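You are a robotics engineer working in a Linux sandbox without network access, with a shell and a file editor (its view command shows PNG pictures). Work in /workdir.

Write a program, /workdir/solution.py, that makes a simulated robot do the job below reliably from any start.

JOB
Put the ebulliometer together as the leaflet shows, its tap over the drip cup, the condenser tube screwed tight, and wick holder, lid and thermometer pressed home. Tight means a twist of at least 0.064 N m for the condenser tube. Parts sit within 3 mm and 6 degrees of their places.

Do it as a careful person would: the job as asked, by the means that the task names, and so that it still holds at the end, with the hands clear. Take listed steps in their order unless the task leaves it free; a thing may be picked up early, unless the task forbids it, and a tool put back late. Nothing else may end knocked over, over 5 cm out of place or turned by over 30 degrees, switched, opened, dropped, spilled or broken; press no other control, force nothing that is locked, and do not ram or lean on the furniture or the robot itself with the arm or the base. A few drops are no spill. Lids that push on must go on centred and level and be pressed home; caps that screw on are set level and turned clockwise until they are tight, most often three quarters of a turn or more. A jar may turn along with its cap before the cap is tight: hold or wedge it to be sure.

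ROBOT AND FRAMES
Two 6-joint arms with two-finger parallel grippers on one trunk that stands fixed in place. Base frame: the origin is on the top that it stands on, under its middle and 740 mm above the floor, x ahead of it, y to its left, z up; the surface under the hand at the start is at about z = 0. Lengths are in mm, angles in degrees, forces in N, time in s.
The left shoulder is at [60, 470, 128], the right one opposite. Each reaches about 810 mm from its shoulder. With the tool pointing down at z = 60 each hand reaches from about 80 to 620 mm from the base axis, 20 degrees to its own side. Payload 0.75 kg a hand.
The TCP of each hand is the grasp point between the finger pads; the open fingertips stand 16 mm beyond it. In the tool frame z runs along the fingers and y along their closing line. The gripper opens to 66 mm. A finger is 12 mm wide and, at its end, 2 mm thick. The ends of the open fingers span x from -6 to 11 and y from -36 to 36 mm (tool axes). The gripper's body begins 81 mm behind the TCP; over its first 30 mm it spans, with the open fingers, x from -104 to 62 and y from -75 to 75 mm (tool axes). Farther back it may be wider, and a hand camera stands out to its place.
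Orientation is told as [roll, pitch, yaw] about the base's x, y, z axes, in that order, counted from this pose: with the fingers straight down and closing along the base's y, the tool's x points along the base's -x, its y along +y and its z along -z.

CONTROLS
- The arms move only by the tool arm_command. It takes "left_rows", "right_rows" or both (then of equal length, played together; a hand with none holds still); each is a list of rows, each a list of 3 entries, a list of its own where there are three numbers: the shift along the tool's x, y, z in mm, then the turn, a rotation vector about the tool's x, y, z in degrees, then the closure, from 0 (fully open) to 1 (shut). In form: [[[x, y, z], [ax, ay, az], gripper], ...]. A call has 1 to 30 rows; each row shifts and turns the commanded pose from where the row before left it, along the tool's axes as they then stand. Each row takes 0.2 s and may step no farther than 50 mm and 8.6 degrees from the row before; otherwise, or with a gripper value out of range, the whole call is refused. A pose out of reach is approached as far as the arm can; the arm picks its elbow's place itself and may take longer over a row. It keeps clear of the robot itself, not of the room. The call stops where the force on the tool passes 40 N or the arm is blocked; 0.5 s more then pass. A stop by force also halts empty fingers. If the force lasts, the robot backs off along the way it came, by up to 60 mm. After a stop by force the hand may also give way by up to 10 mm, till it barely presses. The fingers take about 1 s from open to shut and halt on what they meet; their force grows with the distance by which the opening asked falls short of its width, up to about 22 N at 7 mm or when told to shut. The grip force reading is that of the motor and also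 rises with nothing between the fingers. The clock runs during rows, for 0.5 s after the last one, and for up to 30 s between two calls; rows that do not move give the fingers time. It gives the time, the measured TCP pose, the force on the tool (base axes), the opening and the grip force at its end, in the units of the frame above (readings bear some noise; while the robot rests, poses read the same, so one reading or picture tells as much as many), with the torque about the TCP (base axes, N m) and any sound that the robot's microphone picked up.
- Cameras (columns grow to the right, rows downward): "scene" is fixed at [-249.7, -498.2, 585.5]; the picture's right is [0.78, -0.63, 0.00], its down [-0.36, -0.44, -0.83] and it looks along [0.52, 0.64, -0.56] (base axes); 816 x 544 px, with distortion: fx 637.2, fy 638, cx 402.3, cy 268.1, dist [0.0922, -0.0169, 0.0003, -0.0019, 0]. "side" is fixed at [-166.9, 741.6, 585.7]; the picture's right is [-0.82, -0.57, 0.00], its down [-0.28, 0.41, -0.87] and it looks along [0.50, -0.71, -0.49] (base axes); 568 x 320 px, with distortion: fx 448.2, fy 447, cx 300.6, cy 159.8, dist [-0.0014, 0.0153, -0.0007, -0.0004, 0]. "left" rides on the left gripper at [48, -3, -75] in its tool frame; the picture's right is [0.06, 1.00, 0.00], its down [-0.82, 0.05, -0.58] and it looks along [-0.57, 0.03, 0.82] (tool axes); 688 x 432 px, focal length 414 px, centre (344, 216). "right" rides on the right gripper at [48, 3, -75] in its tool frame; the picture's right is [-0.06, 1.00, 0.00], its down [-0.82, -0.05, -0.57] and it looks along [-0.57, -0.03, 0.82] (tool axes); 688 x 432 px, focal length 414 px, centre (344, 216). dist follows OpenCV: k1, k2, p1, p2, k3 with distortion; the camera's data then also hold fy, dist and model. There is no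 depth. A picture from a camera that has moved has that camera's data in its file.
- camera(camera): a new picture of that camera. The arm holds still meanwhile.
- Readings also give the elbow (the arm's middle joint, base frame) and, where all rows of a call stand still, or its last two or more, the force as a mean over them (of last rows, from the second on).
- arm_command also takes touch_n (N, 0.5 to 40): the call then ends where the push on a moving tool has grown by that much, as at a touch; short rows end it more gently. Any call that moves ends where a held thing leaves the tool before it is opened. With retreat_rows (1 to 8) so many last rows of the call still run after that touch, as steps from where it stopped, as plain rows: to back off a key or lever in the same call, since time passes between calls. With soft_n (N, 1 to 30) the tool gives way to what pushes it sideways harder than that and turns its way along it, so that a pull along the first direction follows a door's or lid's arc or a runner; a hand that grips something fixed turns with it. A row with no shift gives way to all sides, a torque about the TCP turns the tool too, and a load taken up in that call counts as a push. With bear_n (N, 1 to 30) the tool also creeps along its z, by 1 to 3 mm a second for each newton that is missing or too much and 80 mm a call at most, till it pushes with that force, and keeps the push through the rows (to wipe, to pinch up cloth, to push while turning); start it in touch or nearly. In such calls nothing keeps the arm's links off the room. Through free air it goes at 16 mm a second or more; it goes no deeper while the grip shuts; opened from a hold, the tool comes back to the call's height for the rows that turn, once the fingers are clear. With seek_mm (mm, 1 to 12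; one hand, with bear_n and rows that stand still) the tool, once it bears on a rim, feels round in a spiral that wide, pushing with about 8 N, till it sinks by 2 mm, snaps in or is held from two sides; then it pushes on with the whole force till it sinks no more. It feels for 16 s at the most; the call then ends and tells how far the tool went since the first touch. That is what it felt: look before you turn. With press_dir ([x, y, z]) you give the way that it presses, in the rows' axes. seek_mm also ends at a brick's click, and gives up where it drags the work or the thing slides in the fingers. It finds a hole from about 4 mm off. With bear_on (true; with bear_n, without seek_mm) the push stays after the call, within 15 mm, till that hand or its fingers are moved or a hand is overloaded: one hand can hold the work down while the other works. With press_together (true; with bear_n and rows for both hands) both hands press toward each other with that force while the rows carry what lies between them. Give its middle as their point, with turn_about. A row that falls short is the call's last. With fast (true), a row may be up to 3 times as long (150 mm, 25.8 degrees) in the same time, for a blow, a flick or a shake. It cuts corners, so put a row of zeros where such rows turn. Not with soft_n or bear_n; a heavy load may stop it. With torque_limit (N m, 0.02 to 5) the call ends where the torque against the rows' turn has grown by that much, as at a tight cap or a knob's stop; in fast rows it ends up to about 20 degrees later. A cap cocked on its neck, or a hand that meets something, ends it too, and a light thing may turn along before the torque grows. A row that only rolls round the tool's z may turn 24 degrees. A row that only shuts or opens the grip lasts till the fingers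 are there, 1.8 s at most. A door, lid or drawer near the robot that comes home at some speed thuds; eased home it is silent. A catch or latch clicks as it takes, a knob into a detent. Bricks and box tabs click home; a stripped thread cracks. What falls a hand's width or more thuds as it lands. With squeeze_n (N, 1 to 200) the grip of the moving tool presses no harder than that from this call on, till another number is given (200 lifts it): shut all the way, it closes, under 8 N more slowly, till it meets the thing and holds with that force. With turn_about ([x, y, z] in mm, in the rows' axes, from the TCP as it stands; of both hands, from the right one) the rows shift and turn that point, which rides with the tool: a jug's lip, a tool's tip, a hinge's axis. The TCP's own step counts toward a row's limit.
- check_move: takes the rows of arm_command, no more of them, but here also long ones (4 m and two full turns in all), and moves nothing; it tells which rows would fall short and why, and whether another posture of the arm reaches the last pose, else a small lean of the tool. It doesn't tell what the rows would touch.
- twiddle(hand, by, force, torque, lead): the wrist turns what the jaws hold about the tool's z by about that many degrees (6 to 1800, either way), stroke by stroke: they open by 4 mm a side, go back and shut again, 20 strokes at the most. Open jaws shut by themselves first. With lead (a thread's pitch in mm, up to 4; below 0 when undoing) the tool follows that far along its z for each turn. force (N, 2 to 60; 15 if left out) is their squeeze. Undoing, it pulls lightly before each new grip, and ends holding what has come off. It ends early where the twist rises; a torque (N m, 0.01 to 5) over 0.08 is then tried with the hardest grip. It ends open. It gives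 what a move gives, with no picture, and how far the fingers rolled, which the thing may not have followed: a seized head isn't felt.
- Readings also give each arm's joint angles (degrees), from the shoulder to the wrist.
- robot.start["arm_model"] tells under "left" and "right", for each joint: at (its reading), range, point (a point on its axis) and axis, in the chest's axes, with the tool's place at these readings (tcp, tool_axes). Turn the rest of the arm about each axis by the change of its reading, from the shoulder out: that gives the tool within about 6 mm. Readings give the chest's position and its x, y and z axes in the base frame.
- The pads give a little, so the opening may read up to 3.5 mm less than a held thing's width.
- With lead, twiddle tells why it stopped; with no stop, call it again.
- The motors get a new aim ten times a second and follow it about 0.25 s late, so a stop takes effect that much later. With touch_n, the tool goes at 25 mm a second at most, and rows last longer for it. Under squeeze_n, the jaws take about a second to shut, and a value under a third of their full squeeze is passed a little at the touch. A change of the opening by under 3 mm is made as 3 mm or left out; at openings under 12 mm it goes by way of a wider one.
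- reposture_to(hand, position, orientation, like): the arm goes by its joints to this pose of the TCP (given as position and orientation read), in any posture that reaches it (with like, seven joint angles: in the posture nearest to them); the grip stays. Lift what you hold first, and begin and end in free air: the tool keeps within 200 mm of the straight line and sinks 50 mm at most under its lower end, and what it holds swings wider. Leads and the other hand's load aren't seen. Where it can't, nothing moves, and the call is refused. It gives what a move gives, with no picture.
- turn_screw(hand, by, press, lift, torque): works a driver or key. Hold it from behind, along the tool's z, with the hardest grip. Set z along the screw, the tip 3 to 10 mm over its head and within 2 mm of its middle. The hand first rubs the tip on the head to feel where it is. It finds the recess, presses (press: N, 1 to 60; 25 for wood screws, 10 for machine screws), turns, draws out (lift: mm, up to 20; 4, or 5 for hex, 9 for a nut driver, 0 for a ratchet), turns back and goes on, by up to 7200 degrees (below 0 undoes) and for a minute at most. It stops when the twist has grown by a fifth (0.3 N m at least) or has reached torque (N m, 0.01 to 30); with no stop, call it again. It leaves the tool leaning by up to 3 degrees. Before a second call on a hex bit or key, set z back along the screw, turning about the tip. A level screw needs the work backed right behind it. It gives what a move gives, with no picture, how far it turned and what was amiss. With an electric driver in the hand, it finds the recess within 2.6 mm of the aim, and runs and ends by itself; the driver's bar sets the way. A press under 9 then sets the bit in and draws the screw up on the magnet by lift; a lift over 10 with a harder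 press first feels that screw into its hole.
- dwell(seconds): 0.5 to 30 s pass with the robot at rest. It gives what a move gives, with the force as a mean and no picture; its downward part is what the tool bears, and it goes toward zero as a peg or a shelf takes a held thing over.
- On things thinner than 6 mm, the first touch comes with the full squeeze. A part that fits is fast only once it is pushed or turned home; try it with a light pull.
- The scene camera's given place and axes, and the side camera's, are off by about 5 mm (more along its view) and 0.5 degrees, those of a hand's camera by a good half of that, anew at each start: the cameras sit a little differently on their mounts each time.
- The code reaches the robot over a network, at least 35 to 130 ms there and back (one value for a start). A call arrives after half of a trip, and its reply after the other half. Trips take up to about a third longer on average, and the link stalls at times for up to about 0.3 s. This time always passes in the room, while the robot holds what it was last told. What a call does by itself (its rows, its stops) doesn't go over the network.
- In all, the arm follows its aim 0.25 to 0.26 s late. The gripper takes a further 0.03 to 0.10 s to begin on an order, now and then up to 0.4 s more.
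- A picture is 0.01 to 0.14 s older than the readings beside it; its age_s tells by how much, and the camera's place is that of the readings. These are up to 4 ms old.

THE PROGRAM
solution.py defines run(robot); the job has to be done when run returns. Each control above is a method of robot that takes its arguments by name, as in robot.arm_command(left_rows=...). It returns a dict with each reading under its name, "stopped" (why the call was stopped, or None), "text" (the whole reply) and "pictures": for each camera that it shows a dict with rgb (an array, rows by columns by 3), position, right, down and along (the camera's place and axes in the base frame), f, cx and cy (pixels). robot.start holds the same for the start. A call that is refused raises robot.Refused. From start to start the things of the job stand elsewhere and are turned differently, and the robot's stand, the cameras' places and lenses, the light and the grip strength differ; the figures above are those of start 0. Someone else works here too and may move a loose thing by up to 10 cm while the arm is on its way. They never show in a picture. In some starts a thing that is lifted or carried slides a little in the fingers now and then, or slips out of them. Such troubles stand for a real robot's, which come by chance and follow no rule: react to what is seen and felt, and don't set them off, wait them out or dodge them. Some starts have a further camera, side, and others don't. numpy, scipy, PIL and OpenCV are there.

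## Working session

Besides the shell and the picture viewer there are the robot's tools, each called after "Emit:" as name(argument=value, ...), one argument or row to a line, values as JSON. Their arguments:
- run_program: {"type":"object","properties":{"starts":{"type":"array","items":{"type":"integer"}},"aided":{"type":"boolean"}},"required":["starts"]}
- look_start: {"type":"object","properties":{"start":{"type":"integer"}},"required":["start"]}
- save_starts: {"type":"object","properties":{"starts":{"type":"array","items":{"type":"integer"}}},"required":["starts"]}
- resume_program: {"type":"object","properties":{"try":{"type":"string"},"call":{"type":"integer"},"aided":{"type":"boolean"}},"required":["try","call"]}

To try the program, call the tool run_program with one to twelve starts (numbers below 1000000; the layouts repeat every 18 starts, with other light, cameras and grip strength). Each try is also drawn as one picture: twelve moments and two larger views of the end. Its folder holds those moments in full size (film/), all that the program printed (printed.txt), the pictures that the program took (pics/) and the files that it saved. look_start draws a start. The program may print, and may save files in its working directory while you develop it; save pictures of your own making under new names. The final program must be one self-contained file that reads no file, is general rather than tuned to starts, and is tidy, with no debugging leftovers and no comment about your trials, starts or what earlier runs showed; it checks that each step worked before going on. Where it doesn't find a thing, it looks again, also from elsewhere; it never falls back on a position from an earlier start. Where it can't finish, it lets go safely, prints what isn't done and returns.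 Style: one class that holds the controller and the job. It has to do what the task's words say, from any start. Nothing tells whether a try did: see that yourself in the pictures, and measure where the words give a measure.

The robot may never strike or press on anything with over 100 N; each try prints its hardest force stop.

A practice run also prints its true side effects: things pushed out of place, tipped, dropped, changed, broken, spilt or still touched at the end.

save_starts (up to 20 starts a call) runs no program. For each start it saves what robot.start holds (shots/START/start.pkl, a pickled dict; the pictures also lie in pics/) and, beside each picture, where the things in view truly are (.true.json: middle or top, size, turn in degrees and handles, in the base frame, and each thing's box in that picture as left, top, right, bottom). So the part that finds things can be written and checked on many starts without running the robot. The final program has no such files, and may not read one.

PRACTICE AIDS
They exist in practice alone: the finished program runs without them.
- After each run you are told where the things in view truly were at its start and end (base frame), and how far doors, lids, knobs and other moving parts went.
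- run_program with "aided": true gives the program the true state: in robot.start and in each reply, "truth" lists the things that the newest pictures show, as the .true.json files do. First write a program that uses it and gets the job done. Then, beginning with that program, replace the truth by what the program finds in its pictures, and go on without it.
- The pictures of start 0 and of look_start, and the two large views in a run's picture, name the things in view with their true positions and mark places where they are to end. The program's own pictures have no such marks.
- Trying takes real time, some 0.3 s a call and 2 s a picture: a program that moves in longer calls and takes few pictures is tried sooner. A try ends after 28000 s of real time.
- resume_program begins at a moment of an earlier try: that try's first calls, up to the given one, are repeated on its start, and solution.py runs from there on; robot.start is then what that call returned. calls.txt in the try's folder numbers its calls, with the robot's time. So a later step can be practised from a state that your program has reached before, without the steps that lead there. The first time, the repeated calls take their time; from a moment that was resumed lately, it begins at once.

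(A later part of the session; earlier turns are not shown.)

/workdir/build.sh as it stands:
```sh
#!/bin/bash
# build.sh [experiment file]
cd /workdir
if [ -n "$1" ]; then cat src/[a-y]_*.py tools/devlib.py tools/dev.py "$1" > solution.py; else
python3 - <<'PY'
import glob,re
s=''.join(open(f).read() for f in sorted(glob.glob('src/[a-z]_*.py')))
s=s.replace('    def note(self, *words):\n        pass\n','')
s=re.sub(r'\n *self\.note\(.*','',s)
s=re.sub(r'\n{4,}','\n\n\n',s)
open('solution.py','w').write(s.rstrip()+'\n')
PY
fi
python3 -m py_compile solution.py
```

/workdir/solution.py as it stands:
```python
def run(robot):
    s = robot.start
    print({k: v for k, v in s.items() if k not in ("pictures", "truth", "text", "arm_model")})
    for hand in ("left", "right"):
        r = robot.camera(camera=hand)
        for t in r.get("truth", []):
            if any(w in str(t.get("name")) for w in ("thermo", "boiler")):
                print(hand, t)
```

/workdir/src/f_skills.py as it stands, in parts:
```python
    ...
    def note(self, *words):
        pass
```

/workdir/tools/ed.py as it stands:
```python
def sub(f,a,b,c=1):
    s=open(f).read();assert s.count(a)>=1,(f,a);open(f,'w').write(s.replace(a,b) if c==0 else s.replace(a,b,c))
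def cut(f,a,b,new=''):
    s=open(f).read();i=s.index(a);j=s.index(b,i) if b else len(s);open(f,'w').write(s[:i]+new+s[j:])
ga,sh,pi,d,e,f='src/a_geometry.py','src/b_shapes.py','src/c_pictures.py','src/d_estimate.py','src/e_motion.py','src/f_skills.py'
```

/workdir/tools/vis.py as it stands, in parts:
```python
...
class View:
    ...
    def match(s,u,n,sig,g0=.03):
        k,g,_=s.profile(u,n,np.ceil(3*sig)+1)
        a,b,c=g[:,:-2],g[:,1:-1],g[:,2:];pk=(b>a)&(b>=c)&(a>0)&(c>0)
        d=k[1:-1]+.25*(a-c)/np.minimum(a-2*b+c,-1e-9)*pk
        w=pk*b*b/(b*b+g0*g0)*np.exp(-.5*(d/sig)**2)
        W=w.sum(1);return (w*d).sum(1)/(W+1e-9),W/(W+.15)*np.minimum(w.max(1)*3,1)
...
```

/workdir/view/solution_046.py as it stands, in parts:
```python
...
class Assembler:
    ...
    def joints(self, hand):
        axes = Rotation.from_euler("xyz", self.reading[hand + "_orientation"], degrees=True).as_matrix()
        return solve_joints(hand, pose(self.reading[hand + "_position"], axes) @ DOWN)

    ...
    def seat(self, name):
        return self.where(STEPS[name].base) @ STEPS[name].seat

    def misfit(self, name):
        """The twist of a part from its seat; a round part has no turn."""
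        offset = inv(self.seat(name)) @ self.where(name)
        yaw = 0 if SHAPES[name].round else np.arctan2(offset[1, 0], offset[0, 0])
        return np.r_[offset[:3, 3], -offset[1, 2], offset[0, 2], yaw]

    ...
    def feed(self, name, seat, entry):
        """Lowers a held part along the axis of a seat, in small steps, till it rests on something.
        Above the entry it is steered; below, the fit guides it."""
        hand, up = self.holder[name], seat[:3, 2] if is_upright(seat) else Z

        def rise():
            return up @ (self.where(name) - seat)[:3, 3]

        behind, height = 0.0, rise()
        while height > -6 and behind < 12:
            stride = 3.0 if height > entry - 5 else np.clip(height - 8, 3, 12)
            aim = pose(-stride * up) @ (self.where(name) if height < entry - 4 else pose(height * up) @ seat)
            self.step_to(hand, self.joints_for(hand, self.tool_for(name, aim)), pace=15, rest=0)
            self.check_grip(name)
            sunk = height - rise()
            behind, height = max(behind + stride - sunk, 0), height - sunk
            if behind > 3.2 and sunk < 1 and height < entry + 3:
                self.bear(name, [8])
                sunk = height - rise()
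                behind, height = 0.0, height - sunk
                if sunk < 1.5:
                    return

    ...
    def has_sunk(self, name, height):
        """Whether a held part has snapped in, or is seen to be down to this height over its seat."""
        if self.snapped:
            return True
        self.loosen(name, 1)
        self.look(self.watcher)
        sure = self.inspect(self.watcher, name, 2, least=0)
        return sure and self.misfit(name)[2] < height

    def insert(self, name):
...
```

Emit:
resume_program(
  try="047_start388",
  call=634,
  aided=true,
)

```text
start 388: the program ran to its end; ended at 1036 s after 2 calls; force stops 0; side effects: eb thermometer is still touched; picture: runs/051_start388/film.png
truly, at the start (base frame, mm): ebulliometer foot middle [209.0, -12.0, 13.0], turned -78.0 degrees; spirit lamp middle [139.0, -154.0, 17.0], turned -45.0 degrees; slotted chimney middle [206.0, 252.0, 38.0], turned -92.0 degrees; copper boiler middle [361.0, 270.0, 47.0], turned 107.0 degrees; cooling jacket middle [296.0, -211.0, 31.0], turned -161.0 degrees; drip cup middle [397.0, 169.0, 19.0], turned -96.0 degrees; wick holder middle [405.0, -125.0, 38.0], turned -101.0 degrees; condenser tube middle [393.0, -189.0, 74.0], turned -101.0 degrees; jacket lid middle [346.0, -35.0, 7.0], turned -87.0 degrees; thermometer middle [381.0, -252.0, 105.0], turned -101.0 degrees; thermometer holder middle [393.0, -189.0, 17.0], turned -101.0 degrees; ebulliometer leaflet middle [565.0, 62.0, 133.0], turned -94.0 degrees
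truly, at the end (base frame, mm): ebulliometer foot middle [209.0, -12.0, 13.0], turned -78.0 degrees; spirit lamp middle [229.0, -6.0, 32.0], turned -112.0 degrees; slotted chimney middle [228.0, -8.0, 53.0], turned -78.0 degrees; copper boiler middle [209.0, -10.0, 119.0], turned -82.0 degrees; cooling jacket middle [224.0, 4.0, 204.0], turned -64.0 degrees; drip cup middle [169.0, -22.0, 34.0], turned 165.0 degrees; condenser tube middle [224.0, 5.0, 199.0], turned 36.0 degrees; jacket lid middle [224.0, 5.0, 234.0], turned -53.0 degrees; thermometer middle [238.0, -28.0, 244.0], turned 42.0 degrees; thermometer holder middle [392.0, -190.0, 17.0], turned -101.0 degrees; ebulliometer leaflet middle [565.0, 62.0, 133.0], turned -94.0 degrees
{'stopped': None, 'time_s': 1035.5, 'left_position': [139.6, 9.9, 276.9], 'left_orientation': [-2.0, -15.1, -29.5], 'left_contact_force': [-0.1, 6.0, -3.4], 'left_ft_torque': [-0.08, 0.04, -0.05], 'left_finger_gap': 65.1, 'left_grasp_force': 0.1, 'left_joint angles': [85.0, 15.6, 0.0, 61.1, -11.2, 92.9, 53.5], 'left_elbow': [72.2, 331.8, 401.0], 'right_position': [239.0, -29.8, 282.6], 'right_orientation': [0.2, -59.5, 115.6], 'right_contact_force': [1.5, 0.0, 2.9], 'right_ft_torque': [-0.16, -0.07, 0.2], 'right_finger_gap': 5.7, 'right_grasp_force': 33.2, 'right_joint angles': [48.4, 4.7, 0.0, 92.5, 59.8, 66.9, -84.6], 'right_elbow': [116.1, -407.0, 422.0], "right joints allow a turn about the tool's z of": [260.0, -90.0], 'chest position': [-0.2, -0.1, 128.0], 'chest axes': [[1.0, 0.0, 0.0], [0.0, 1.0, 0.0], [0.0, 0.0, 1.0]]}
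left {'name': 'copper boiler', 'centre': [209.0, -10.0, 119.0], 'size': [59.0, 93.0, 93.0], 'yaw': -82.0, 'tilt': 0, 'foot_top_z': [72.0, 165.0]}
left {'name': 'thermometer', 'centre': [238.0, -28.0, 244.0], 'size': [15.0, 15.0, 178.0], 'yaw': 42.0, 'tilt': 1, 'foot_top_z': [155.0, 333.0]}
left {'name': 'thermometer holder', 'centre': [392.0, -190.0, 17.0], 'size': [190.0, 50.0, 34.0], 'yaw': -101.0, 'tilt': 0, 'foot_top_z': [0.0, 34.0]}
right {'name': 'copper boiler', 'centre': [209.0, -10.0, 119.0], 'size': [59.0, 93.0, 93.0], 'yaw': -82.0, 'tilt': 0, 'foot_top_z': [72.0, 165.0]}
right {'name': 'thermometer', 'centre': [238.0, -28.0, 244.0], 'size': [15.0, 15.0, 178.0], 'yaw': 42.0, 'tilt': 1, 'foot_top_z': [155.0, 333.0]}
right {'name': 'thermometer holder', 'centre': [392.0, -190.0, 17.0], 'size': [190.0, 50.0, 34.0], 'yaw': -101.0, 'tilt': 0, 'foot_top_z': [0.0, 34.0]}
```

Emit:
resume_program(
  try="047_start388",
  call=639,
  aided=true,
)

```text
start 388: the program ran to its end; ended at 1040 s after 2 calls; force stops 0; side effects: eb thermometer is still touched; picture: runs/052_start388/film.png
truly, at the start (base frame, mm): ebulliometer foot middle [209.0, -12.0, 13.0], turned -78.0 degrees; spirit lamp middle [139.0, -154.0, 17.0], turned -45.0 degrees; slotted chimney middle [206.0, 252.0, 38.0], turned -92.0 degrees; copper boiler middle [361.0, 270.0, 47.0], turned 107.0 degrees; cooling jacket middle [296.0, -211.0, 31.0], turned -161.0 degrees; drip cup middle [397.0, 169.0, 19.0], turned -96.0 degrees; wick holder middle [405.0, -125.0, 38.0], turned -101.0 degrees; condenser tube middle [393.0, -189.0, 74.0], turned -101.0 degrees; jacket lid middle [346.0, -35.0, 7.0], turned -87.0 degrees; thermometer middle [381.0, -252.0,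 105.0], turned -101.0 degrees; thermometer holder middle [393.0, -189.0, 17.0], turned -101.0 degrees; ebulliometer leaflet middle [565.0, 62.0, 133.0], turned -94.0 degrees
truly, at the end (base frame, mm): ebulliometer foot middle [209.0, -12.0, 13.0], turned -78.0 degrees; spirit lamp middle [229.0, -6.0, 32.0], turned -112.0 degrees; slotted chimney middle [228.0, -8.0, 53.0], turned -78.0 degrees; copper boiler middle [210.0, -10.0, 119.0], turned -82.0 degrees; cooling jacket middle [225.0, 4.0, 204.0], turned -64.0 degrees; drip cup middle [169.0, -22.0, 34.0], turned 165.0 degrees; condenser tube middle [225.0, 5.0, 199.0], turned 36.0 degrees; jacket lid middle [225.0, 4.0, 234.0], turned -53.0 degrees; thermometer middle [239.0, -28.0, 236.0], turned 41.0 degrees; thermometer holder middle [392.0, -190.0, 17.0], turned -101.0 degrees; ebulliometer leaflet middle [565.0, 62.0, 133.0], turned -94.0 degrees
{'stopped': None, 'time_s': 1039.7, 'left_position': [139.6, 9.7, 277.0], 'left_orientation': [-2.0, -15.1, -29.5], 'left_contact_force': [0.0, 4.6, -2.5], 'left_ft_torque': [-0.05, 0.04, -0.04], 'left_finger_gap': 65.1, 'left_grasp_force': 0.1, 'left_joint angles': [85.0, 15.7, 0.0, 61.1, -11.2, 92.9, 53.5], 'left_elbow': [72.2, 331.8, 401.0], 'right_position': [240.2, -29.4, 274.3], 'right_orientation': [0.7, -60.4, 114.6], 'right_contact_force': [-0.8, -1.6, 7.3], 'right_ft_torque': [0.03, 0.07, 0.08], 'right_finger_gap': 5.7, 'right_grasp_force': 33.2, 'right_joint angles': [48.1, 4.9, 0.0, 94.4, 61.5, 65.7, -86.6], 'right_elbow': [117.1, -407.0, 422.0], "right joints allow a turn about the tool's z of": [260.0, -80.0], 'chest position': [-0.2, -0.1, 128.0], 'chest axes': [[1.0, 0.0, 0.0001], [0.0, 1.0, 0.0], [-0.0001, 0.0, 1.0]]}
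left {'name': 'copper boiler', 'centre': [210.0, -10.0, 119.0], 'size': [59.0, 93.0, 93.0], 'yaw': -82.0, 'tilt': 0, 'foot_top_z': [72.0, 165.0]}
left {'name': 'thermometer', 'centre': [239.0, -28.0, 236.0], 'size': [15.0, 15.0, 178.0], 'yaw': 41.0, 'tilt': 1, 'foot_top_z': [147.0, 325.0]}
left {'name': 'thermometer holder', 'centre': [392.0, -190.0, 17.0], 'size': [190.0, 50.0, 34.0], 'yaw': -101.0, 'tilt': 0, 'foot_top_z': [0.0, 34.0]}
right {'name': 'copper boiler', 'centre': [210.0, -10.0, 119.0], 'size': [59.0, 93.0, 93.0], 'yaw': -82.0, 'tilt': 0, 'foot_top_z': [72.0, 165.0]}
right {'name': 'thermometer', 'centre': [239.0, -28.0, 236.0], 'size': [15.0, 15.0, 178.0], 'yaw': 41.0, 'tilt': 1, 'foot_top_z': [147.0, 325.0]}
right {'name': 'thermometer holder', 'centre': [392.0, -190.0, 17.0], 'size': [190.0, 50.0, 34.0], 'yaw': -101.0, 'tilt': 0, 'foot_top_z': [0.0, 34.0]}
```

Emit:
resume_program(
  try="047_start388",
  call=632,
  aided=true,
)

```text
start 388: the program ran to its end; ended at 1034 s after 2 calls; force stops 0; side effects: eb thermometer is still touched; picture: runs/053_start388/film.png
truly, at the start (base frame, mm): ebulliometer foot middle [209.0, -12.0, 13.0], turned -78.0 degrees; spirit lamp middle [139.0, -154.0, 17.0], turned -45.0 degrees; slotted chimney middle [206.0, 252.0, 38.0], turned -92.0 degrees; copper boiler middle [361.0, 270.0, 47.0], turned 107.0 degrees; cooling jacket middle [296.0, -211.0, 31.0], turned -161.0 degrees; drip cup middle [397.0, 169.0, 19.0], turned -96.0 degrees; wick holder middle [405.0, -125.0, 38.0], turned -101.0 degrees; condenser tube middle [393.0, -189.0, 74.0], turned -101.0 degrees; jacket lid middle [346.0, -35.0, 7.0], turned -87.0 degrees; thermometer middle [381.0, -252.0,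 105.0], turned -101.0 degrees; thermometer holder middle [393.0, -189.0, 17.0], turned -101.0 degrees; ebulliometer leaflet middle [565.0, 62.0, 133.0], turned -94.0 degrees
truly, at the end (base frame, mm): ebulliometer foot middle [209.0, -12.0, 13.0], turned -78.0 degrees; spirit lamp middle [229.0, -6.0, 32.0], turned -112.0 degrees; slotted chimney middle [229.0, -8.0, 53.0], turned -78.0 degrees; copper boiler middle [213.0, -11.0, 119.0], turned -78.0 degrees; cooling jacket middle [226.0, 4.0, 204.0], turned -60.0 degrees; drip cup middle [169.0, -22.0, 34.0], turned 165.0 degrees; condenser tube middle [226.0, 5.0, 199.0], turned 40.0 degrees; jacket lid middle [226.0, 4.0, 234.0], turned -49.0 degrees; thermometer middle [243.0, -30.0, 254.0], turned 41.0 degrees; thermometer holder middle [392.0, -190.0, 17.0], turned -101.0 degrees; ebulliometer leaflet middle [565.0, 62.0, 133.0], turned -94.0 degrees
{'stopped': None, 'time_s': 1034.0, 'left_position': [139.5, 10.0, 276.8], 'left_orientation': [-2.0, -15.1, -29.5], 'left_contact_force': [-0.1, 6.5, -3.8], 'left_ft_torque': [-0.09, 0.04, -0.05], 'left_finger_gap': 65.1, 'left_grasp_force': 0.1, 'left_joint angles': [85.0, 15.6, 0.0, 61.2, -11.2, 92.8, 53.5], 'left_elbow': [72.2, 331.8, 401.0], 'right_position': [243.1, -31.8, 292.2], 'right_orientation': [-0.3, -59.8, 115.5], 'right_contact_force': [1.8, 1.7, 2.3], 'right_ft_torque': [-0.03, 0.14, 0.19], 'right_finger_gap': 5.7, 'right_grasp_force': 33.2, 'right_joint angles': [47.7, 4.5, 0.0, 91.2, 59.5, 67.8, -83.6], 'right_elbow': [116.1, -409.0, 422.0], "right joints allow a turn about the tool's z of": [250.0, -90.0], 'chest position': [-0.2, -0.1, 128.0], 'chest axes': [[1.0, 0.0, 0.0], [0.0, 1.0, 0.0], [0.0, 0.0, 1.0]]}
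left {'name': 'copper boiler', 'centre': [213.0, -11.0, 119.0], 'size': [59.0, 93.0, 93.0], 'yaw': -78.0, 'tilt': 0, 'foot_top_z': [72.0, 165.0]}
left {'name': 'thermometer', 'centre': [243.0, -30.0, 254.0], 'size': [15.0, 15.0, 178.0], 'yaw': 41.0, 'tilt': 1, 'foot_top_z': [165.0, 343.0]}
left {'name': 'thermometer holder', 'centre': [392.0, -190.0, 17.0], 'size': [190.0, 50.0, 34.0], 'yaw': -101.0, 'tilt': 0, 'foot_top_z': [0.0, 34.0]}
right {'name': 'copper boiler', 'centre': [213.0, -11.0, 119.0], 'size': [59.0, 93.0, 93.0], 'yaw': -78.0, 'tilt': 0, 'foot_top_z': [72.0, 165.0]}
right {'name': 'thermometer', 'centre': [243.0, -30.0, 254.0], 'size': [15.0, 15.0, 178.0], 'yaw': 41.0, 'tilt': 1, 'foot_top_z': [165.0, 343.0]}
right {'name': 'thermometer holder', 'centre': [392.0, -190.0, 17.0], 'size': [190.0, 50.0, 34.0], 'yaw': -101.0, 'tilt': 0, 'foot_top_z': [0.0, 34.0]}
```

```bash
cd /workdir && cat tools/dev.py exp/full.py; ls runs/*/notes.txt | wc -l; ls runs/*/notes.txt | tail -30 | tr '\n' ' '; grep -n "thermometer" runs/048_start388/notes.txt | tail -32 | cut -c1-250
```

```text
# ======== development harness
import pickle as _pk, time as _time, traceback as _tb, sys as _sys, os as _os
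np.set_printoptions(precision=1,suppress=True,linewidth=200)
class Logged:
    def __init__(s,robot): s.r=robot;s.start=robot.start;s.Refused=robot.Refused;s.log=[('start',{},robot.start)];s.truth={};s.note(robot.start);s.base=0;s.notes=[]
    def note(s,r):
        for t in r.get('truth') or []:
            if t['name'] in TN: s.truth[TN[t['name']]]=t
    def __getattr__(s,k):
        def call(**a):
            r=getattr(s.r,k)(**a);s.note(r);c=dict(r)
            if c.get('pictures'): c['pictures']={h:{**p,'rgb':cv2.imencode('.png',p['rgb'])[1]} for h,p in c['pictures'].items()}
            s.log.append((k,a,c))
            if r.get('stopped') or r.get('heard'): s.notes.append('#%d STOP %s HEARD %s'%(s.n(),r.get('stopped'),r.get('heard')))
            return r
        return call
    def n(s): return s.base+len(s.log)-1
    def save(s): _pk.dump(s.log,open('log.pkl','wb'));open('notes.txt','w').write('\n'.join(s.notes)+'\n')
def state_of(A):
    return _pk.dumps({k:v for k,v in vars(A).items() if k not in('robot','reading') and not callable(v)})
def checkpoint(A,label):
    R=A.robot;open('state_%d.pkl'%R.n(),'wb').write(state_of(A));R.notes.append('#%d CHECKPOINT %s'%(R.n(),label))
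def resume(A,path):
    vars(A).update(_pk.load(open('/workdir/runs/'+path,'rb')));A.robot.base=int(path.split('_')[-1][:-4])
def true_misfit(R,n):
    b=STEPS[n].base
    if n not in R.truth or b not in R.truth: return ''
    o=inv(tpose(R.truth[b])@STEPS[n].seat)@tpose(R.truth[n]);d=(tpose(R.truth[n])-tpose(R.truth[b])@STEPS[n].seat)[:3,3]
    return 'T%s tilt %s yaw %.0f'%(d,R.truth[n]['tilt'],np.degrees(np.arctan2(o[1,0],o[0,0])))
def note(A,what,n,x=None):
    if what=='CHECKPOINT': return checkpoint(A,str(A.built))
    R=A.robot;h=A.holder.get(n);s='#%d %.0fs %s %s '%(R.n(),_time.time()-R.t0,what,n)
    if what=='plan': s+='%s lean %.0f price %.1f way %s'%(x.hand,np.degrees(np.arctan2(x.grip[2,0],-x.grip[2,2])),x.price,x.way) if x.price<np.inf else 'NONE'
    elif n in STEPS and n in A.poses and STEPS[n].base in A.poses:
        m=A.misfit(n);s+='w%s a%s sd %.2f '%(A.seat(n)[:3,:3]@m[:3],np.degrees(m[3:]),A.doubt(A.misfit_slopes(n)))
        if what in('feed','bear'): s+='x %.1f '%x
        else: s+=true_misfit(R,n)+(' '+(x if isinstance(x,str) else str(np.round(x,2).tolist())) if x is not None else '')
        if h: s+=' F%s gap %.1f'%(np.array(A.reading.get(h+'_mean force') or A.reading[h+'_contact_force']),A.gap(h))
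    else: s+=str(x)
    R.notes.append(s);open('notes.txt','w').write('\n'.join(R.notes)+'\n')
Assembler.note=note
_obs=Assembler.observe_all
def observe_all(A,v):
    f=_obs(A,v);R=A.robot
    if isinstance(R,Logged):
        R.notes.append('#%d   view %s '%(R.n(),v.hand[0])+' '.join('%s %.2f/%d'%(n[:4],x.support,x.count) for n,x in f.items() if x))
        if getattr(A,'drawing',0):
            R.records.append((len(R.log)-1,v.hand,v.joints,v.gaps,{h:e.copy() for h,e in A.error.items()},dict(A.poses),dict(A.holder),{n:x.support for n,x in f.items() if x}))
    return f
Assembler.observe_all=observe_all
def run(robot):
    R=Logged(robot);A=Assembler(R);R.t0=_time.time();R.records=[]
    try: experiment(A,R)
    except Exception: _tb.print_exc(file=_sys.stdout)
    finally:
        R.save();_pk.dump(R.records,open('records.pkl','wb'))
def experiment(A,R):
    s=A.survey
    def survey(): s();R.notes.clear();R.notes.append('#0 survey '+' '.join('%s %.0f'%(n[:4],norm((tpose(R.truth[n])-A.poses[n])[:3,3])) for n in A.poses if n in R.truth));A.drawing=2;A.lost and print('lost',A.lost);checkpoint(A,'survey')
    A.survey=survey;A.assemble()
143
runs/032_start130/notes.txt runs/032_start131/notes.txt runs/032_start132/notes.txt runs/032_start133/notes.txt runs/035_start218/notes.txt runs/035_start219/notes.txt runs/035_start220/notes.txt runs/035_start221/notes.txt runs/035_start222/notes.txt runs/035_start223/notes.txt runs/035_start225/notes.txt runs/035_start228/notes.txt runs/035_start230/notes.txt runs/035_start231/notes.txt runs/035_start237/notes.txt runs/035_start255/notes.txt runs/037_start238/notes.txt runs/037_start239/notes.txt runs/037_start240/notes.txt runs/037_start243/notes.txt runs/037_start246/notes.txt runs/037_start248/notes.txt runs/037_start249/notes.txt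 runs/037_start251/notes.txt runs/041_start326/notes.txt runs/042_start325/notes.txt runs/042_start326/notes.txt runs/042_start330/notes.txt runs/042_start339/notes.txt runs/048_start388/notes.txt 287:#509 792s plan thermometer right lean -60 price 1.6 way [  0.   0. -55.]
292:#524 815s arrived thermometer w[  8.6 -30.8  42.6] a[0.7 0.1 0. ] sd 1.04 T[  8.2 -31.3  42.4] tilt 1 yaw 120 F[-4.5 -2.8 -2. ] gap 5.7
296:#532 832s hover thermometer w[-0.6  0.7 30.6] a[ 0.3 -0.1  0. ] sd 0.57 T[-0.8  0.7 31.4] tilt 0 yaw 121 F[-2.  -3.  -0.3] gap 5.7
297:#533 833s feed thermometer w[ 0.6  0.7 28.2] a[ 0.1 -0.1  0. ] sd 0.57 x 0.6  F[-2.2 -3.3  0.2] gap 5.7
298:#534 834s feed thermometer w[-0.5  0.6 26. ] a[-0.4  0.   0. ] sd 0.57 x 1.4  F[4.7 5.8 2.3] gap 5.7
299:#535 835s feed thermometer w[ 0.7  1.  24.1] a[0.  0.2 0. ] sd 0.57 x 2.5  F[4.6 6.3 1.7] gap 5.7
300:#536 835s feed thermometer w[ 0.8 -0.3 19.3] a[-0.  -0.1  0. ] sd 0.57 x 0.8  F[6.3 6.3 1.4] gap 5.7
301:#537 837s feed thermometer w[ 0.6 -0.3 15.6] a[ 0.1 -0.   0. ] sd 0.57 x 0.0  F[4.5 4.  1.9] gap 5.7
302:#538 838s feed thermometer w[ 0.4 -0.2 15.3] a[0.3 0.  0. ] sd 0.57 x 2.7  F[ 0.7 -0.5  1.4] gap 5.7
303:#539 839s feed thermometer w[-0.9  0.  13.7] a[0.3 0.1 0. ] sd 0.57 x 4.1  F[1.3 0.8 3.4] gap 5.7
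304:#540 841s feed thermometer w[-0.4  0.7 12.8] a[0.2 0.3 0. ] sd 0.57 x 6.3  F[ 1.3 -0.3  5.6] gap 5.7
305:#541 842s bear thermometer w[-0.3  0.3 11.3] a[-0.   0.3  0. ] sd 0.57 x 8.0  F[2.2 3.  7.3] gap 5.7
307:#542 843s fed thermometer w[-0.3  0.3 11.4] a[-0.1  0.3  0. ] sd 1.32 T[ 0.2 -0.3 11.4] tilt 0 yaw 120 F[2.2 3.  7.3] gap 5.7
308:#543 845s bear thermometer w[ 0.5 -0.8  5.6] a[-0.3 -0.4  0. ] sd 1.32 x 12.0  F[0.9 1.2 8. ] gap 5.7
309:#544 848s bear thermometer w[ 0.5 -1.   4. ] a[-0.4 -0.5  0. ] sd 1.32 x 16.0  F[ 0.4  2.3 14.5] gap 5.7
311:#545 850s bear thermometer w[ 1.3 -2.1 -0.3] a[-0.6 -1.1  0. ] sd 1.32 x 20.0  F[ 0.2  2.2 18.2] gap 5.7
312:#545 850s pressed thermometer w[ 1.3 -2.1 -0.3] a[-0.6 -1.1  0. ] sd 1.32 T[ 1.2 -0.3  0.4] tilt 1 yaw 120 F[ 0.2  2.2 18.2] gap 5.7
313:#546 851s bear thermometer w[ 1.1 -1.5 -0.2] a[-0.6 -0.8  0. ] sd 1.32 x 2.0  F[-1.9 -2.2  0.3] gap 5.7
314:#547 853s bear thermometer w[ 0.8 -1.  -0.1] a[-0.6 -0.8  0. ] sd 1.32 x 0.0  F[4.1 1.7 4. ] gap 5.7
316:#551 858s released thermometer w[0.  0.  0.1] a[-0.3 -0.2  0. ] sd 0.45 T[ 1.2 -0.3  0.4] tilt 1 yaw 120
317:#551 CHECKPOINT ['foot', 'lamp', 'cup', 'wick', 'chimney', 'boiler', 'tube', 'jacket', 'lid', 'thermometer']
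321:#559 CHECKPOINT ['foot', 'lamp', 'cup', 'wick', 'chimney', 'boiler', 'tube', 'jacket', 'lid', 'thermometer']
```

```bash
cd /workdir && cat > tools/bears.py <<'EOF'
import glob,re,sys,numpy as np
E=dict(lamp=11.4,cup=8.3,wick=11.1,chimney=11.4,boiler=17,tube=12.6,jacket=76.1,lid=14,thermometer=18.4)
rows=[];feeds=0
lo=int(sys.argv[1]) if len(sys.argv)>1 else 25
for f in sorted(glob.glob('runs/*/notes.txt')):
    if int(f.split('/')[1][:3])<lo: continue
    prev=None;hov=False
    for l in open(f):
        if ' hover ' in l: hov=True;feeds+=1
        if ' fed ' in l or 'TROUBLE' in l or 'CHECKP' in l or 'pressed' in l: hov=False
        m=re.match(r'#(\d+) \d+s (feed|bear) (\w+) w\[([^\]]*)\].* x ([\d.-]+)\s+F\[([^\]]*)\]',l)
        if not m: 
            if ' view ' not in l: prev=None
            continue
        w=np.array(m[4].split(),float);F=np.array(m[6].split(),float)
        if hov and m[2]=='bear' and prev and prev[0]=='feed' and float(m[5])==8:
            rows.append((prev[1][2]-E[m[3]],np.hypot(*prev[1][:2]),np.hypot(*w[:2]),prev[1][2]-w[2],prev[2],*prev[3],m[3],f.split('/')[1],m[1]))
        prev=(m[2],w,float(m[5]),F)
print(feeds,'feeds',len(rows),'bears')
for r in sorted(rows,reverse=True):
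    if r[0]>-2.5 or r[2]>3.5: print('over entry %5.1f aside %4.1f -> %4.1f sunk %4.1f behind %4.1f F %5.1f %5.1f %5.1f'%r[:8],*r[8:])
EOF
python3 tools/bears.py 25
```

```text
494 feeds 504 bears
over entry   3.0 aside  1.2 ->  2.4 sunk  4.9 behind  3.3 F  -4.7   3.8   0.9 cup 035_start218 129
over entry   2.9 aside  2.1 ->  1.4 sunk  0.3 behind  8.6 F  -0.8   3.1  13.3 wick 031_start114 414
over entry   2.8 aside  0.6 ->  1.7 sunk  0.5 behind 13.7 F  -3.3   7.2   9.8 wick 031_start114 444
over entry   2.7 aside  3.3 ->  3.3 sunk  0.2 behind  8.5 F   2.4   2.2   6.3 wick 029_start114 397
over entry   2.6 aside  2.8 ->  3.2 sunk  0.3 behind 10.7 F  -3.8  -3.5  11.5 wick 029_start114 619
over entry   2.4 aside  1.1 ->  0.6 sunk  9.2 behind  4.5 F   1.5   1.5   2.2 lid 037_start240 485
over entry   2.3 aside  6.5 ->  6.0 sunk  0.0 behind  3.2 F  -0.7   1.4   8.4 lid 030_start112 538
over entry   2.2 aside  7.0 ->  6.5 sunk -0.1 behind  6.0 F   3.0  -1.0   8.1 lid 029_start113 519
over entry   2.1 aside  7.9 ->  8.0 sunk  0.1 behind  6.1 F   2.2  -8.9   6.6 lid 029_start117 516
over entry   2.1 aside  6.9 ->  7.8 sunk -0.3 behind  3.9 F   3.7   5.9   5.5 lid 029_start115 527
over entry   1.9 aside  1.0 ->  1.7 sunk  9.5 behind  3.5 F   0.2  -0.4   2.4 chimney 037_start248 230
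over entry   1.9 aside  0.7 ->  1.2 sunk  5.3 behind  3.7 F   0.3   0.6   2.6 lid 035_start223 494
over entry   1.8 aside  6.0 ->  6.3 sunk  0.1 behind  5.0 F   0.9   0.7   7.5 lid 030_start113 541
over entry   1.7 aside  0.7 ->  1.8 sunk  7.0 behind  9.1 F   0.9  -1.3   2.7 chimney 035_start231 272
over entry   1.5 aside  3.0 ->  1.4 sunk  5.1 behind  4.3 F   0.4  -0.1   2.8 cup 035_start231 168
over entry   1.5 aside  0.5 ->  2.2 sunk 12.0 behind  3.4 F  -0.5   1.2   1.3 lamp 035_start219 86
over entry   1.3 aside  1.1 ->  1.7 sunk  4.5 behind  3.2 F   1.4  -2.1   2.3 cup 030_start114 217
over entry   1.3 aside  0.7 ->  1.6 sunk  6.4 behind  4.1 F   0.4  -1.1   2.7 lamp 031_start114 83
over entry   1.1 aside  7.5 ->  8.0 sunk  1.5 behind  3.9 F  -2.2  -2.8   0.4 wick 029_start114 186
over entry   0.8 aside  6.6 ->  6.6 sunk  1.7 behind  4.1 F   1.0   0.7   1.8 thermometer 029_start125 582
over entry   0.6 aside  0.6 ->  3.1 sunk  8.0 behind  6.0 F   0.3   2.9   0.7 cup 035_start228 132
over entry   0.5 aside  0.9 ->  1.1 sunk  3.2 behind  4.1 F   2.0   2.8   1.3 wick 035_start222 193
over entry   0.1 aside  1.4 ->  3.6 sunk  7.6 behind  5.4 F  -1.1   7.7   0.1 cup 032_start129 171
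over entry   0.0 aside  2.6 ->  2.8 sunk  0.1 behind  3.3 F   2.0  -6.0   0.4 chimney 035_start225 227
over entry  -0.1 aside  7.9 ->  9.0 sunk  0.3 behind  5.0 F  -0.5  -3.3   4.5 wick 031_start114 176
over entry  -0.1 aside  0.2 ->  2.4 sunk  6.9 behind  4.9 F  -0.3   1.3   2.6 cup 032_start127 193
over entry  -0.2 aside  1.1 ->  3.2 sunk  8.2 behind  3.4 F  -0.3  -0.1  -1.1 boiler 035_start228 273
over entry  -0.4 aside  6.4 ->  6.5 sunk  0.1 behind  5.4 F   1.7  -0.8   6.1 wick 029_start122 190
over entry  -0.4 aside  5.3 ->  5.3 sunk -0.1 behind  3.3 F   2.6   3.0   4.8 wick 030_start114 283
over entry  -0.4 aside  0.8 ->  4.7 sunk  3.5 behind  3.4 F   5.2   6.1   1.7 tube 032_start128 396
over entry  -0.5 aside  8.8 ->  8.7 sunk  0.1 behind  6.4 F   0.9  -0.3  11.4 wick 031_start120 205
over entry  -0.5 aside  8.7 ->  8.5 sunk -0.1 behind  5.6 F   3.1   4.8   9.5 wick 030_start116 193
over entry  -0.5 aside  7.9 ->  7.4 sunk  0.1 behind  5.0 F  -0.1  -5.9   4.4 wick 031_start118 192
over entry  -0.5 aside  6.4 ->  5.0 sunk  0.0 behind  6.2 F   4.0   1.8   7.4 thermometer 031_start116 605
over entry  -0.5 aside  5.2 ->  5.0 sunk  0.1 behind  9.0 F   1.2  -0.6   6.7 wick 029_start116 181
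over entry  -0.7 aside  7.2 ->  7.1 sunk -0.2 behind  5.7 F  -1.8  -4.7  18.9 wick 029_start114 189
over entry  -0.7 aside  6.4 -> 21.1 sunk  0.3 behind  6.0 F   0.4  14.6   5.3 thermometer 031_start113 578
over entry  -0.8 aside  0.3 ->  3.2 sunk  6.9 behind  4.1 F   2.0   1.6   2.4 tube 031_start116 373
over entry  -0.9 aside  7.0 ->  8.4 sunk -0.2 behind  6.0 F  -2.9  -2.4  11.0 thermometer 029_start125 585
over entry  -0.9 aside  0.9 ->  0.2 sunk  2.5 behind  4.7 F   0.3   0.1   3.9 wick 035_start237 205
over entry  -1.1 aside  0.8 ->  0.8 sunk 10.7 behind  4.8 F   0.7  -3.1   1.2 jacket 032_start129 720
over entry  -1.2 aside  1.0 ->  2.0 sunk  8.3 behind  7.6 F   2.1   2.4   2.2 lid 025_start101 545
over entry  -1.3 aside  2.3 ->  1.8 sunk  4.6 behind  3.5 F   0.2   0.8   2.1 cup 037_start249 140
over entry  -1.6 aside  0.4 ->  2.4 sunk  9.3 behind  6.4 F   0.5  -1.9   1.9 chimney 025_start104 225
over entry  -1.8 aside  0.8 ->  1.6 sunk  4.6 behind  3.3 F  -0.3   0.4   2.0 thermometer 032_start128 657
over entry  -1.8 aside  2.3 ->  1.9 sunk  0.7 behind  3.4 F  -0.4   0.1   8.3 wick 042_start339 185
over entry  -1.8 aside  0.8 ->  0.8 sunk  3.4 behind  4.6 F  -1.7  -3.4   3.3 wick 025_start107 192
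over entry  -1.9 aside  0.4 ->  0.2 sunk  4.5 behind  5.7 F   0.3  -0.1   3.0 thermometer 037_start240 535
over entry  -1.9 aside  0.7 ->  0.7 sunk  2.0 behind  4.7 F  -0.5  -0.1   4.9 wick 037_start240 179
over entry  -2.1 aside  1.7 ->  1.8 sunk  1.8 behind  5.8 F   0.4  -0.5   5.0 wick 032_start128 242
over entry  -2.1 aside  1.1 ->  0.8 sunk  2.3 behind  5.1 F   0.0  -0.4   3.1 wick 037_start251 183
over entry  -2.2 aside  2.1 ->  0.5 sunk  7.4 behind  3.7 F  -1.8   2.7   1.9 cup 035_start223 133
over entry  -2.3 aside  0.6 ->  0.7 sunk  3.0 behind  6.0 F  -0.1   0.1   4.5 wick 031_start114 214
over entry  -2.4 aside  0.5 ->  0.3 sunk  1.3 behind  5.9 F   1.9  -0.2   4.5 wick 037_start243 181
over entry  -2.4 aside  0.3 ->  1.4 sunk  3.6 behind  4.8 F   1.3  -7.0   3.6 lid 029_start117 614
over entry  -5.1 aside  0.6 ->  8.0 sunk  0.3 behind  3.3 F   1.6  11.9   3.5 thermometer 031_start119 619
over entry  -5.5 aside  1.7 ->  5.3 sunk  9.2 behind  4.2 F   0.0   2.4  -0.6 boiler 031_start114 601
over entry  -5.9 aside  1.2 ->  4.2 sunk  0.7 behind  7.4 F   0.4  12.2   6.4 thermometer 037_start239 538
over entry  -5.9 aside  0.9 ->  4.5 sunk  0.0 behind  6.4 F  -0.4  14.0   6.8 thermometer 035_start221 537
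over entry  -6.2 aside  1.1 ->  4.1 sunk -0.3 behind  7.8 F  -0.6  11.5   6.3 thermometer 032_start131 659
over entry  -7.2 aside  1.9 ->  4.4 sunk  2.5 behind 10.2 F   0.9   8.0   7.4 thermometer 025_start101 595
over entry  -7.4 aside  4.4 ->  3.5 sunk  2.2 behind  7.9 F   4.2   1.7   7.6 thermometer 035_start231 585
over entry  -7.7 aside  4.5 ->  4.4 sunk  0.0 behind  6.3 F   2.3   0.5   9.0 tube 029_start115 350
over entry  -7.7 aside  3.8 ->  3.6 sunk  0.1 behind  6.2 F   1.9  -0.2  14.0 tube 035_start219 355
over entry  -7.8 aside  4.0 ->  4.2 sunk  0.0 behind  6.6 F   2.3  -0.3  13.2 tube 035_start237 417
over entry  -7.9 aside  3.9 ->  4.0 sunk -0.1 behind  5.3 F   1.7   1.9  12.8 tube 030_start112 338
over entry  -8.0 aside  3.2 ->  3.8 sunk -0.2 behind  6.3 F   3.4   0.9   9.5 tube 042_start339 333
over entry  -8.2 aside  4.2 ->  4.2 sunk  0.0 behind 11.5 F   4.1   4.0  11.4 tube 042_start325 351
over entry  -8.2 aside  3.6 ->  3.6 sunk -0.3 behind  5.9 F  -0.3   0.7   9.8 tube 032_start128 400
over entry  -8.3 aside  3.1 ->  3.7 sunk -0.1 behind  4.0 F   2.6   0.8  11.0 tube 035_start255 353
over entry -12.0 aside  4.5 ->  3.7 sunk  0.9 behind  3.7 F   1.7   2.3   6.9 thermometer 025_start101 598
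over entry -12.1 aside  4.0 ->  5.0 sunk -0.1 behind 13.5 F   1.6   2.7  10.2 thermometer 037_start246 579
over entry -12.7 aside  2.4 ->  3.6 sunk  0.2 behind  8.1 F  -1.5   5.4   8.7 thermometer 042_start325 587
over entry -12.9 aside  3.7 ->  4.8 sunk  0.3 behind 10.0 F   4.8   0.8   9.1 thermometer 032_start133 649
over entry -12.9 aside  3.4 ->  3.9 sunk  0.7 behind  6.3 F   0.2   1.5   7.4 thermometer 030_start112 638
over entry -12.9 aside  3.2 ->  3.7 sunk  0.2 behind  6.6 F   1.2   0.8   8.1 thermometer 035_start220 593
over entry -13.0 aside  3.7 ->  4.2 sunk -0.1 behind 13.4 F   3.7   1.5   9.6 thermometer 037_start249 587
over entry -13.2 aside  4.3 ->  5.1 sunk  0.1 behind  8.3 F   3.0   2.1  10.3 thermometer 035_start230 542
over entry -13.2 aside  3.2 ->  3.5 sunk -0.4 behind  7.2 F   1.9   1.0  12.7 lid 037_start246 531
over entry -13.3 aside  4.3 ->  6.4 sunk -0.2 behind  7.3 F   3.2   1.4  11.6 thermometer 029_start122 692
over entry -13.3 aside  3.8 ->  4.0 sunk  0.1 behind  5.0 F   2.3   0.8  10.8 thermometer 035_start219 565
over entry -13.4 aside  3.8 ->  5.2 sunk  0.0 behind 13.6 F   2.8   1.6  10.8 thermometer 037_start248 567
over entry -13.4 aside  3.6 ->  3.7 sunk  0.1 behind  7.7 F   1.1  -1.2  10.2 thermometer 032_start129 827
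over entry -13.5 aside  4.4 ->  5.2 sunk  0.0 behind  5.0 F   3.4   1.9  11.4 thermometer 035_start231 589
over entry -13.5 aside  4.4 ->  4.5 sunk  0.2 behind  8.6 F   0.7   1.6   9.2 thermometer 037_start238 600
over entry -13.6 aside  3.2 ->  3.9 sunk -0.9 behind  4.9 F   0.9  -6.6  10.3 lid 029_start117 619
over entry -13.7 aside  3.9 ->  4.9 sunk  0.1 behind  7.3 F   1.4   0.8   9.8 thermometer 035_start255 573
over entry -13.8 aside  3.0 ->  3.7 sunk  0.0 behind  6.0 F   2.0   0.2  11.7 thermometer 035_start237 639
over entry -16.3 aside  3.8 ->  4.2 sunk -0.1 behind 11.1 F  -0.3  -1.0  11.5 boiler 042_start325 299
over entry -17.0 aside  3.3 ->  3.7 sunk  0.0 behind  8.6 F  -1.1  -0.6   7.3 boiler 029_start115 294
over entry -75.7 aside  4.1 ->  4.0 sunk  0.1 behind  6.0 F   1.7  -0.6  10.2 jacket 025_start111 460
over entry -75.8 aside  3.7 ->  4.5 sunk -0.2 behind  5.8 F   0.0  -1.0   9.7 jacket 030_start113 492
over entry -76.0 aside  4.5 ->  5.2 sunk -0.3 behind  7.3 F   2.0   2.4  11.1 jacket 029_start122 576
over entry -76.0 aside  4.2 ->  4.2 sunk  0.0 behind  4.9 F   0.3  -0.3  10.9 jacket 037_start239 439
over entry -76.2 aside  3.9 ->  4.0 sunk -0.1 behind  4.3 F  -0.8  -1.3  10.1 jacket 035_start221 444
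```

```bash
cd /workdir && cat > tools/feds.py <<'EOF'
import glob,re,sys,numpy as np
E=dict(lamp=11.4,cup=8.3,wick=11.1,chimney=11.4,boiler=17,tube=12.6,jacket=76.1,lid=14,thermometer=18.4)
rows=[]
for f in sorted(glob.glob('runs/*/notes.txt')):
    if int(f.split('/')[1][:3])<int(sys.argv[1]): continue
    for l in open(f):
        m=re.match(r'#(\d+) \d+s fed (\w+) w\[([^\]]*)\] a\[([^\]]*)\] sd ([\d.]+) T\[([^\]]*)\] tilt (\d+)',l)
        if m:
            w=np.array(m[3].split(),float);T=np.array(m[6].split(),float)
            rows.append((np.hypot(*w[:2]),np.hypot(*T[:2]),w[2],T[2],E[m[2]],float(m[5]),int(m[7]),m[2],f.split('/')[1],m[1]))
print(len(rows))
for r in sorted(rows,reverse=True):
    if (r[0]>2.4 or r[1]>3) and r[2]<r[4]-2.5: print('aside %4.1f true %4.1f height %5.1f true %5.1f entry %4.1f sd %.1f tilt %d'%r[:7],*r[7:])
EOF
python3 tools/feds.py 25
```

```text
500
aside 38.5 true 31.6 height  11.5 true -39.6 entry 18.4 sd 3.8 tilt 6 thermometer 031_start113 592
aside 20.7 true 19.7 height   1.0 true   1.0 entry 11.1 sd 1.3 tilt 2 wick 029_start122 204
aside 10.9 true  9.8 height   3.4 true  11.0 entry 11.1 sd 2.0 tilt 2 wick 029_start114 208
aside  7.3 true  2.3 height  13.5 true  15.4 entry 18.4 sd 1.8 tilt 0 thermometer 031_start119 620
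aside  6.8 true  1.5 height  11.6 true  14.4 entry 18.4 sd 1.9 tilt 1 thermometer 032_start131 660
aside  6.0 true  1.9 height  -4.2 true   0.3 entry  8.3 sd 1.2 tilt 0 cup 032_start129 173
aside  3.9 true  1.0 height  -0.0 true  -0.3 entry 76.1 sd 1.4 tilt 1 jacket 029_start122 577
aside  3.9 true  2.3 height  13.0 true  15.4 entry 18.4 sd 0.7 tilt 0 thermometer 031_start119 624
aside  3.4 true  1.7 height   5.9 true   5.4 entry 18.4 sd 1.4 tilt 0 thermometer 032_start133 650
aside  3.1 true  2.2 height   5.6 true   5.4 entry 18.4 sd 1.3 tilt 1 thermometer 035_start230 545
aside  3.1 true  1.5 height   0.6 true   0.3 entry 11.4 sd 1.1 tilt 0 lamp 042_start325 88
aside  2.8 true  2.0 height   0.8 true   0.3 entry  8.3 sd 1.4 tilt 0 cup 029_start113 160
aside  2.7 true  0.9 height  -2.4 true   0.3 entry  8.3 sd 1.1 tilt 0 cup 032_start127 198
aside  2.6 true  2.1 height   6.3 true   6.4 entry 18.4 sd 1.6 tilt 2 thermometer 037_start246 580
aside  2.5 true  2.0 height   0.1 true   0.3 entry 11.4 sd 1.3 tilt 0 lamp 035_start231 117
aside  2.5 true  1.5 height   0.8 true   0.3 entry 11.4 sd 1.2 tilt 0 lamp 030_start116 98
aside  2.5 true  1.8 height  12.0 true  11.4 entry 18.4 sd 1.4 tilt 1 thermometer 042_start330 596
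aside  0.4 true  3.6 height   6.1 true   3.0 entry 11.1 sd 1.6 tilt 13 wick 030_start116 248
```

```bash
cd /workdir && cat > /tmp/edit.py <<'EOF'
exec(open('tools/ed.py').read())
sub(f,'''        Above the entry it is steered; below, the fit guides it."""''','''        Above the entry it is steered; below, the fit guides it. Near the entry, a halt without a push
        from below is only the friction of the joints."""''')
sub(f,'''            if behind > 3.2 and sunk < 1 and height < entry + 3:
''','''            pushed = self.reading[hand + "_contact_force"][2] > 4.5
            if behind > 3.2 and sunk < 1 and height < entry + (3 if pushed else -4):
''')
sub(f,'''        """Whether a held part has snapped in, or is seen to be down to this height over its seat."""''','''        """Whether a held part has snapped in, or is seen to be in its seat, down to this height."""''')
sub(f,'''        return sure and self.misfit(name)[2] < height
''','''        return sure and self.misfit(name)[2] < height and norm(self.misfit(name)[:2]) < 5
''')
EOF
python3 /tmp/edit.py && ./build.sh && diff solution.py view/solution_046.py; awk 'length>120' solution.py | wc -l; grep -c "note(" solution.py; cp solution.py view/solution_054.py; cp -r src view/src_054
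```

```text
1515,1516c1515
<         Above the entry it is steered; below, the fit guides it. Near the entry, a halt without a push
<         from below is only the friction of the joints."""
---
>         Above the entry it is steered; below, the fit guides it."""
1530,1531c1529
<             pushed = self.reading[hand + "_contact_force"][2] > 4.5
<             if behind > 3.2 and sunk < 1 and height < entry + (3 if pushed else -4):
---
>             if behind > 3.2 and sunk < 1 and height < entry + 3:
1580c1578
<         """Whether a held part has snapped in, or is seen to be in its seat, down to this height."""
---
>         """Whether a held part has snapped in, or is seen to be down to this height over its seat."""
1586c1584
<         return sure and self.misfit(name)[2] < height and norm(self.misfit(name)[:2]) < 5
---
>         return sure and self.misfit(name)[2] < height
0
0
```

```bash
cd /workdir && ./build.sh exp/full.py && echo ok
```

```text
ok
```

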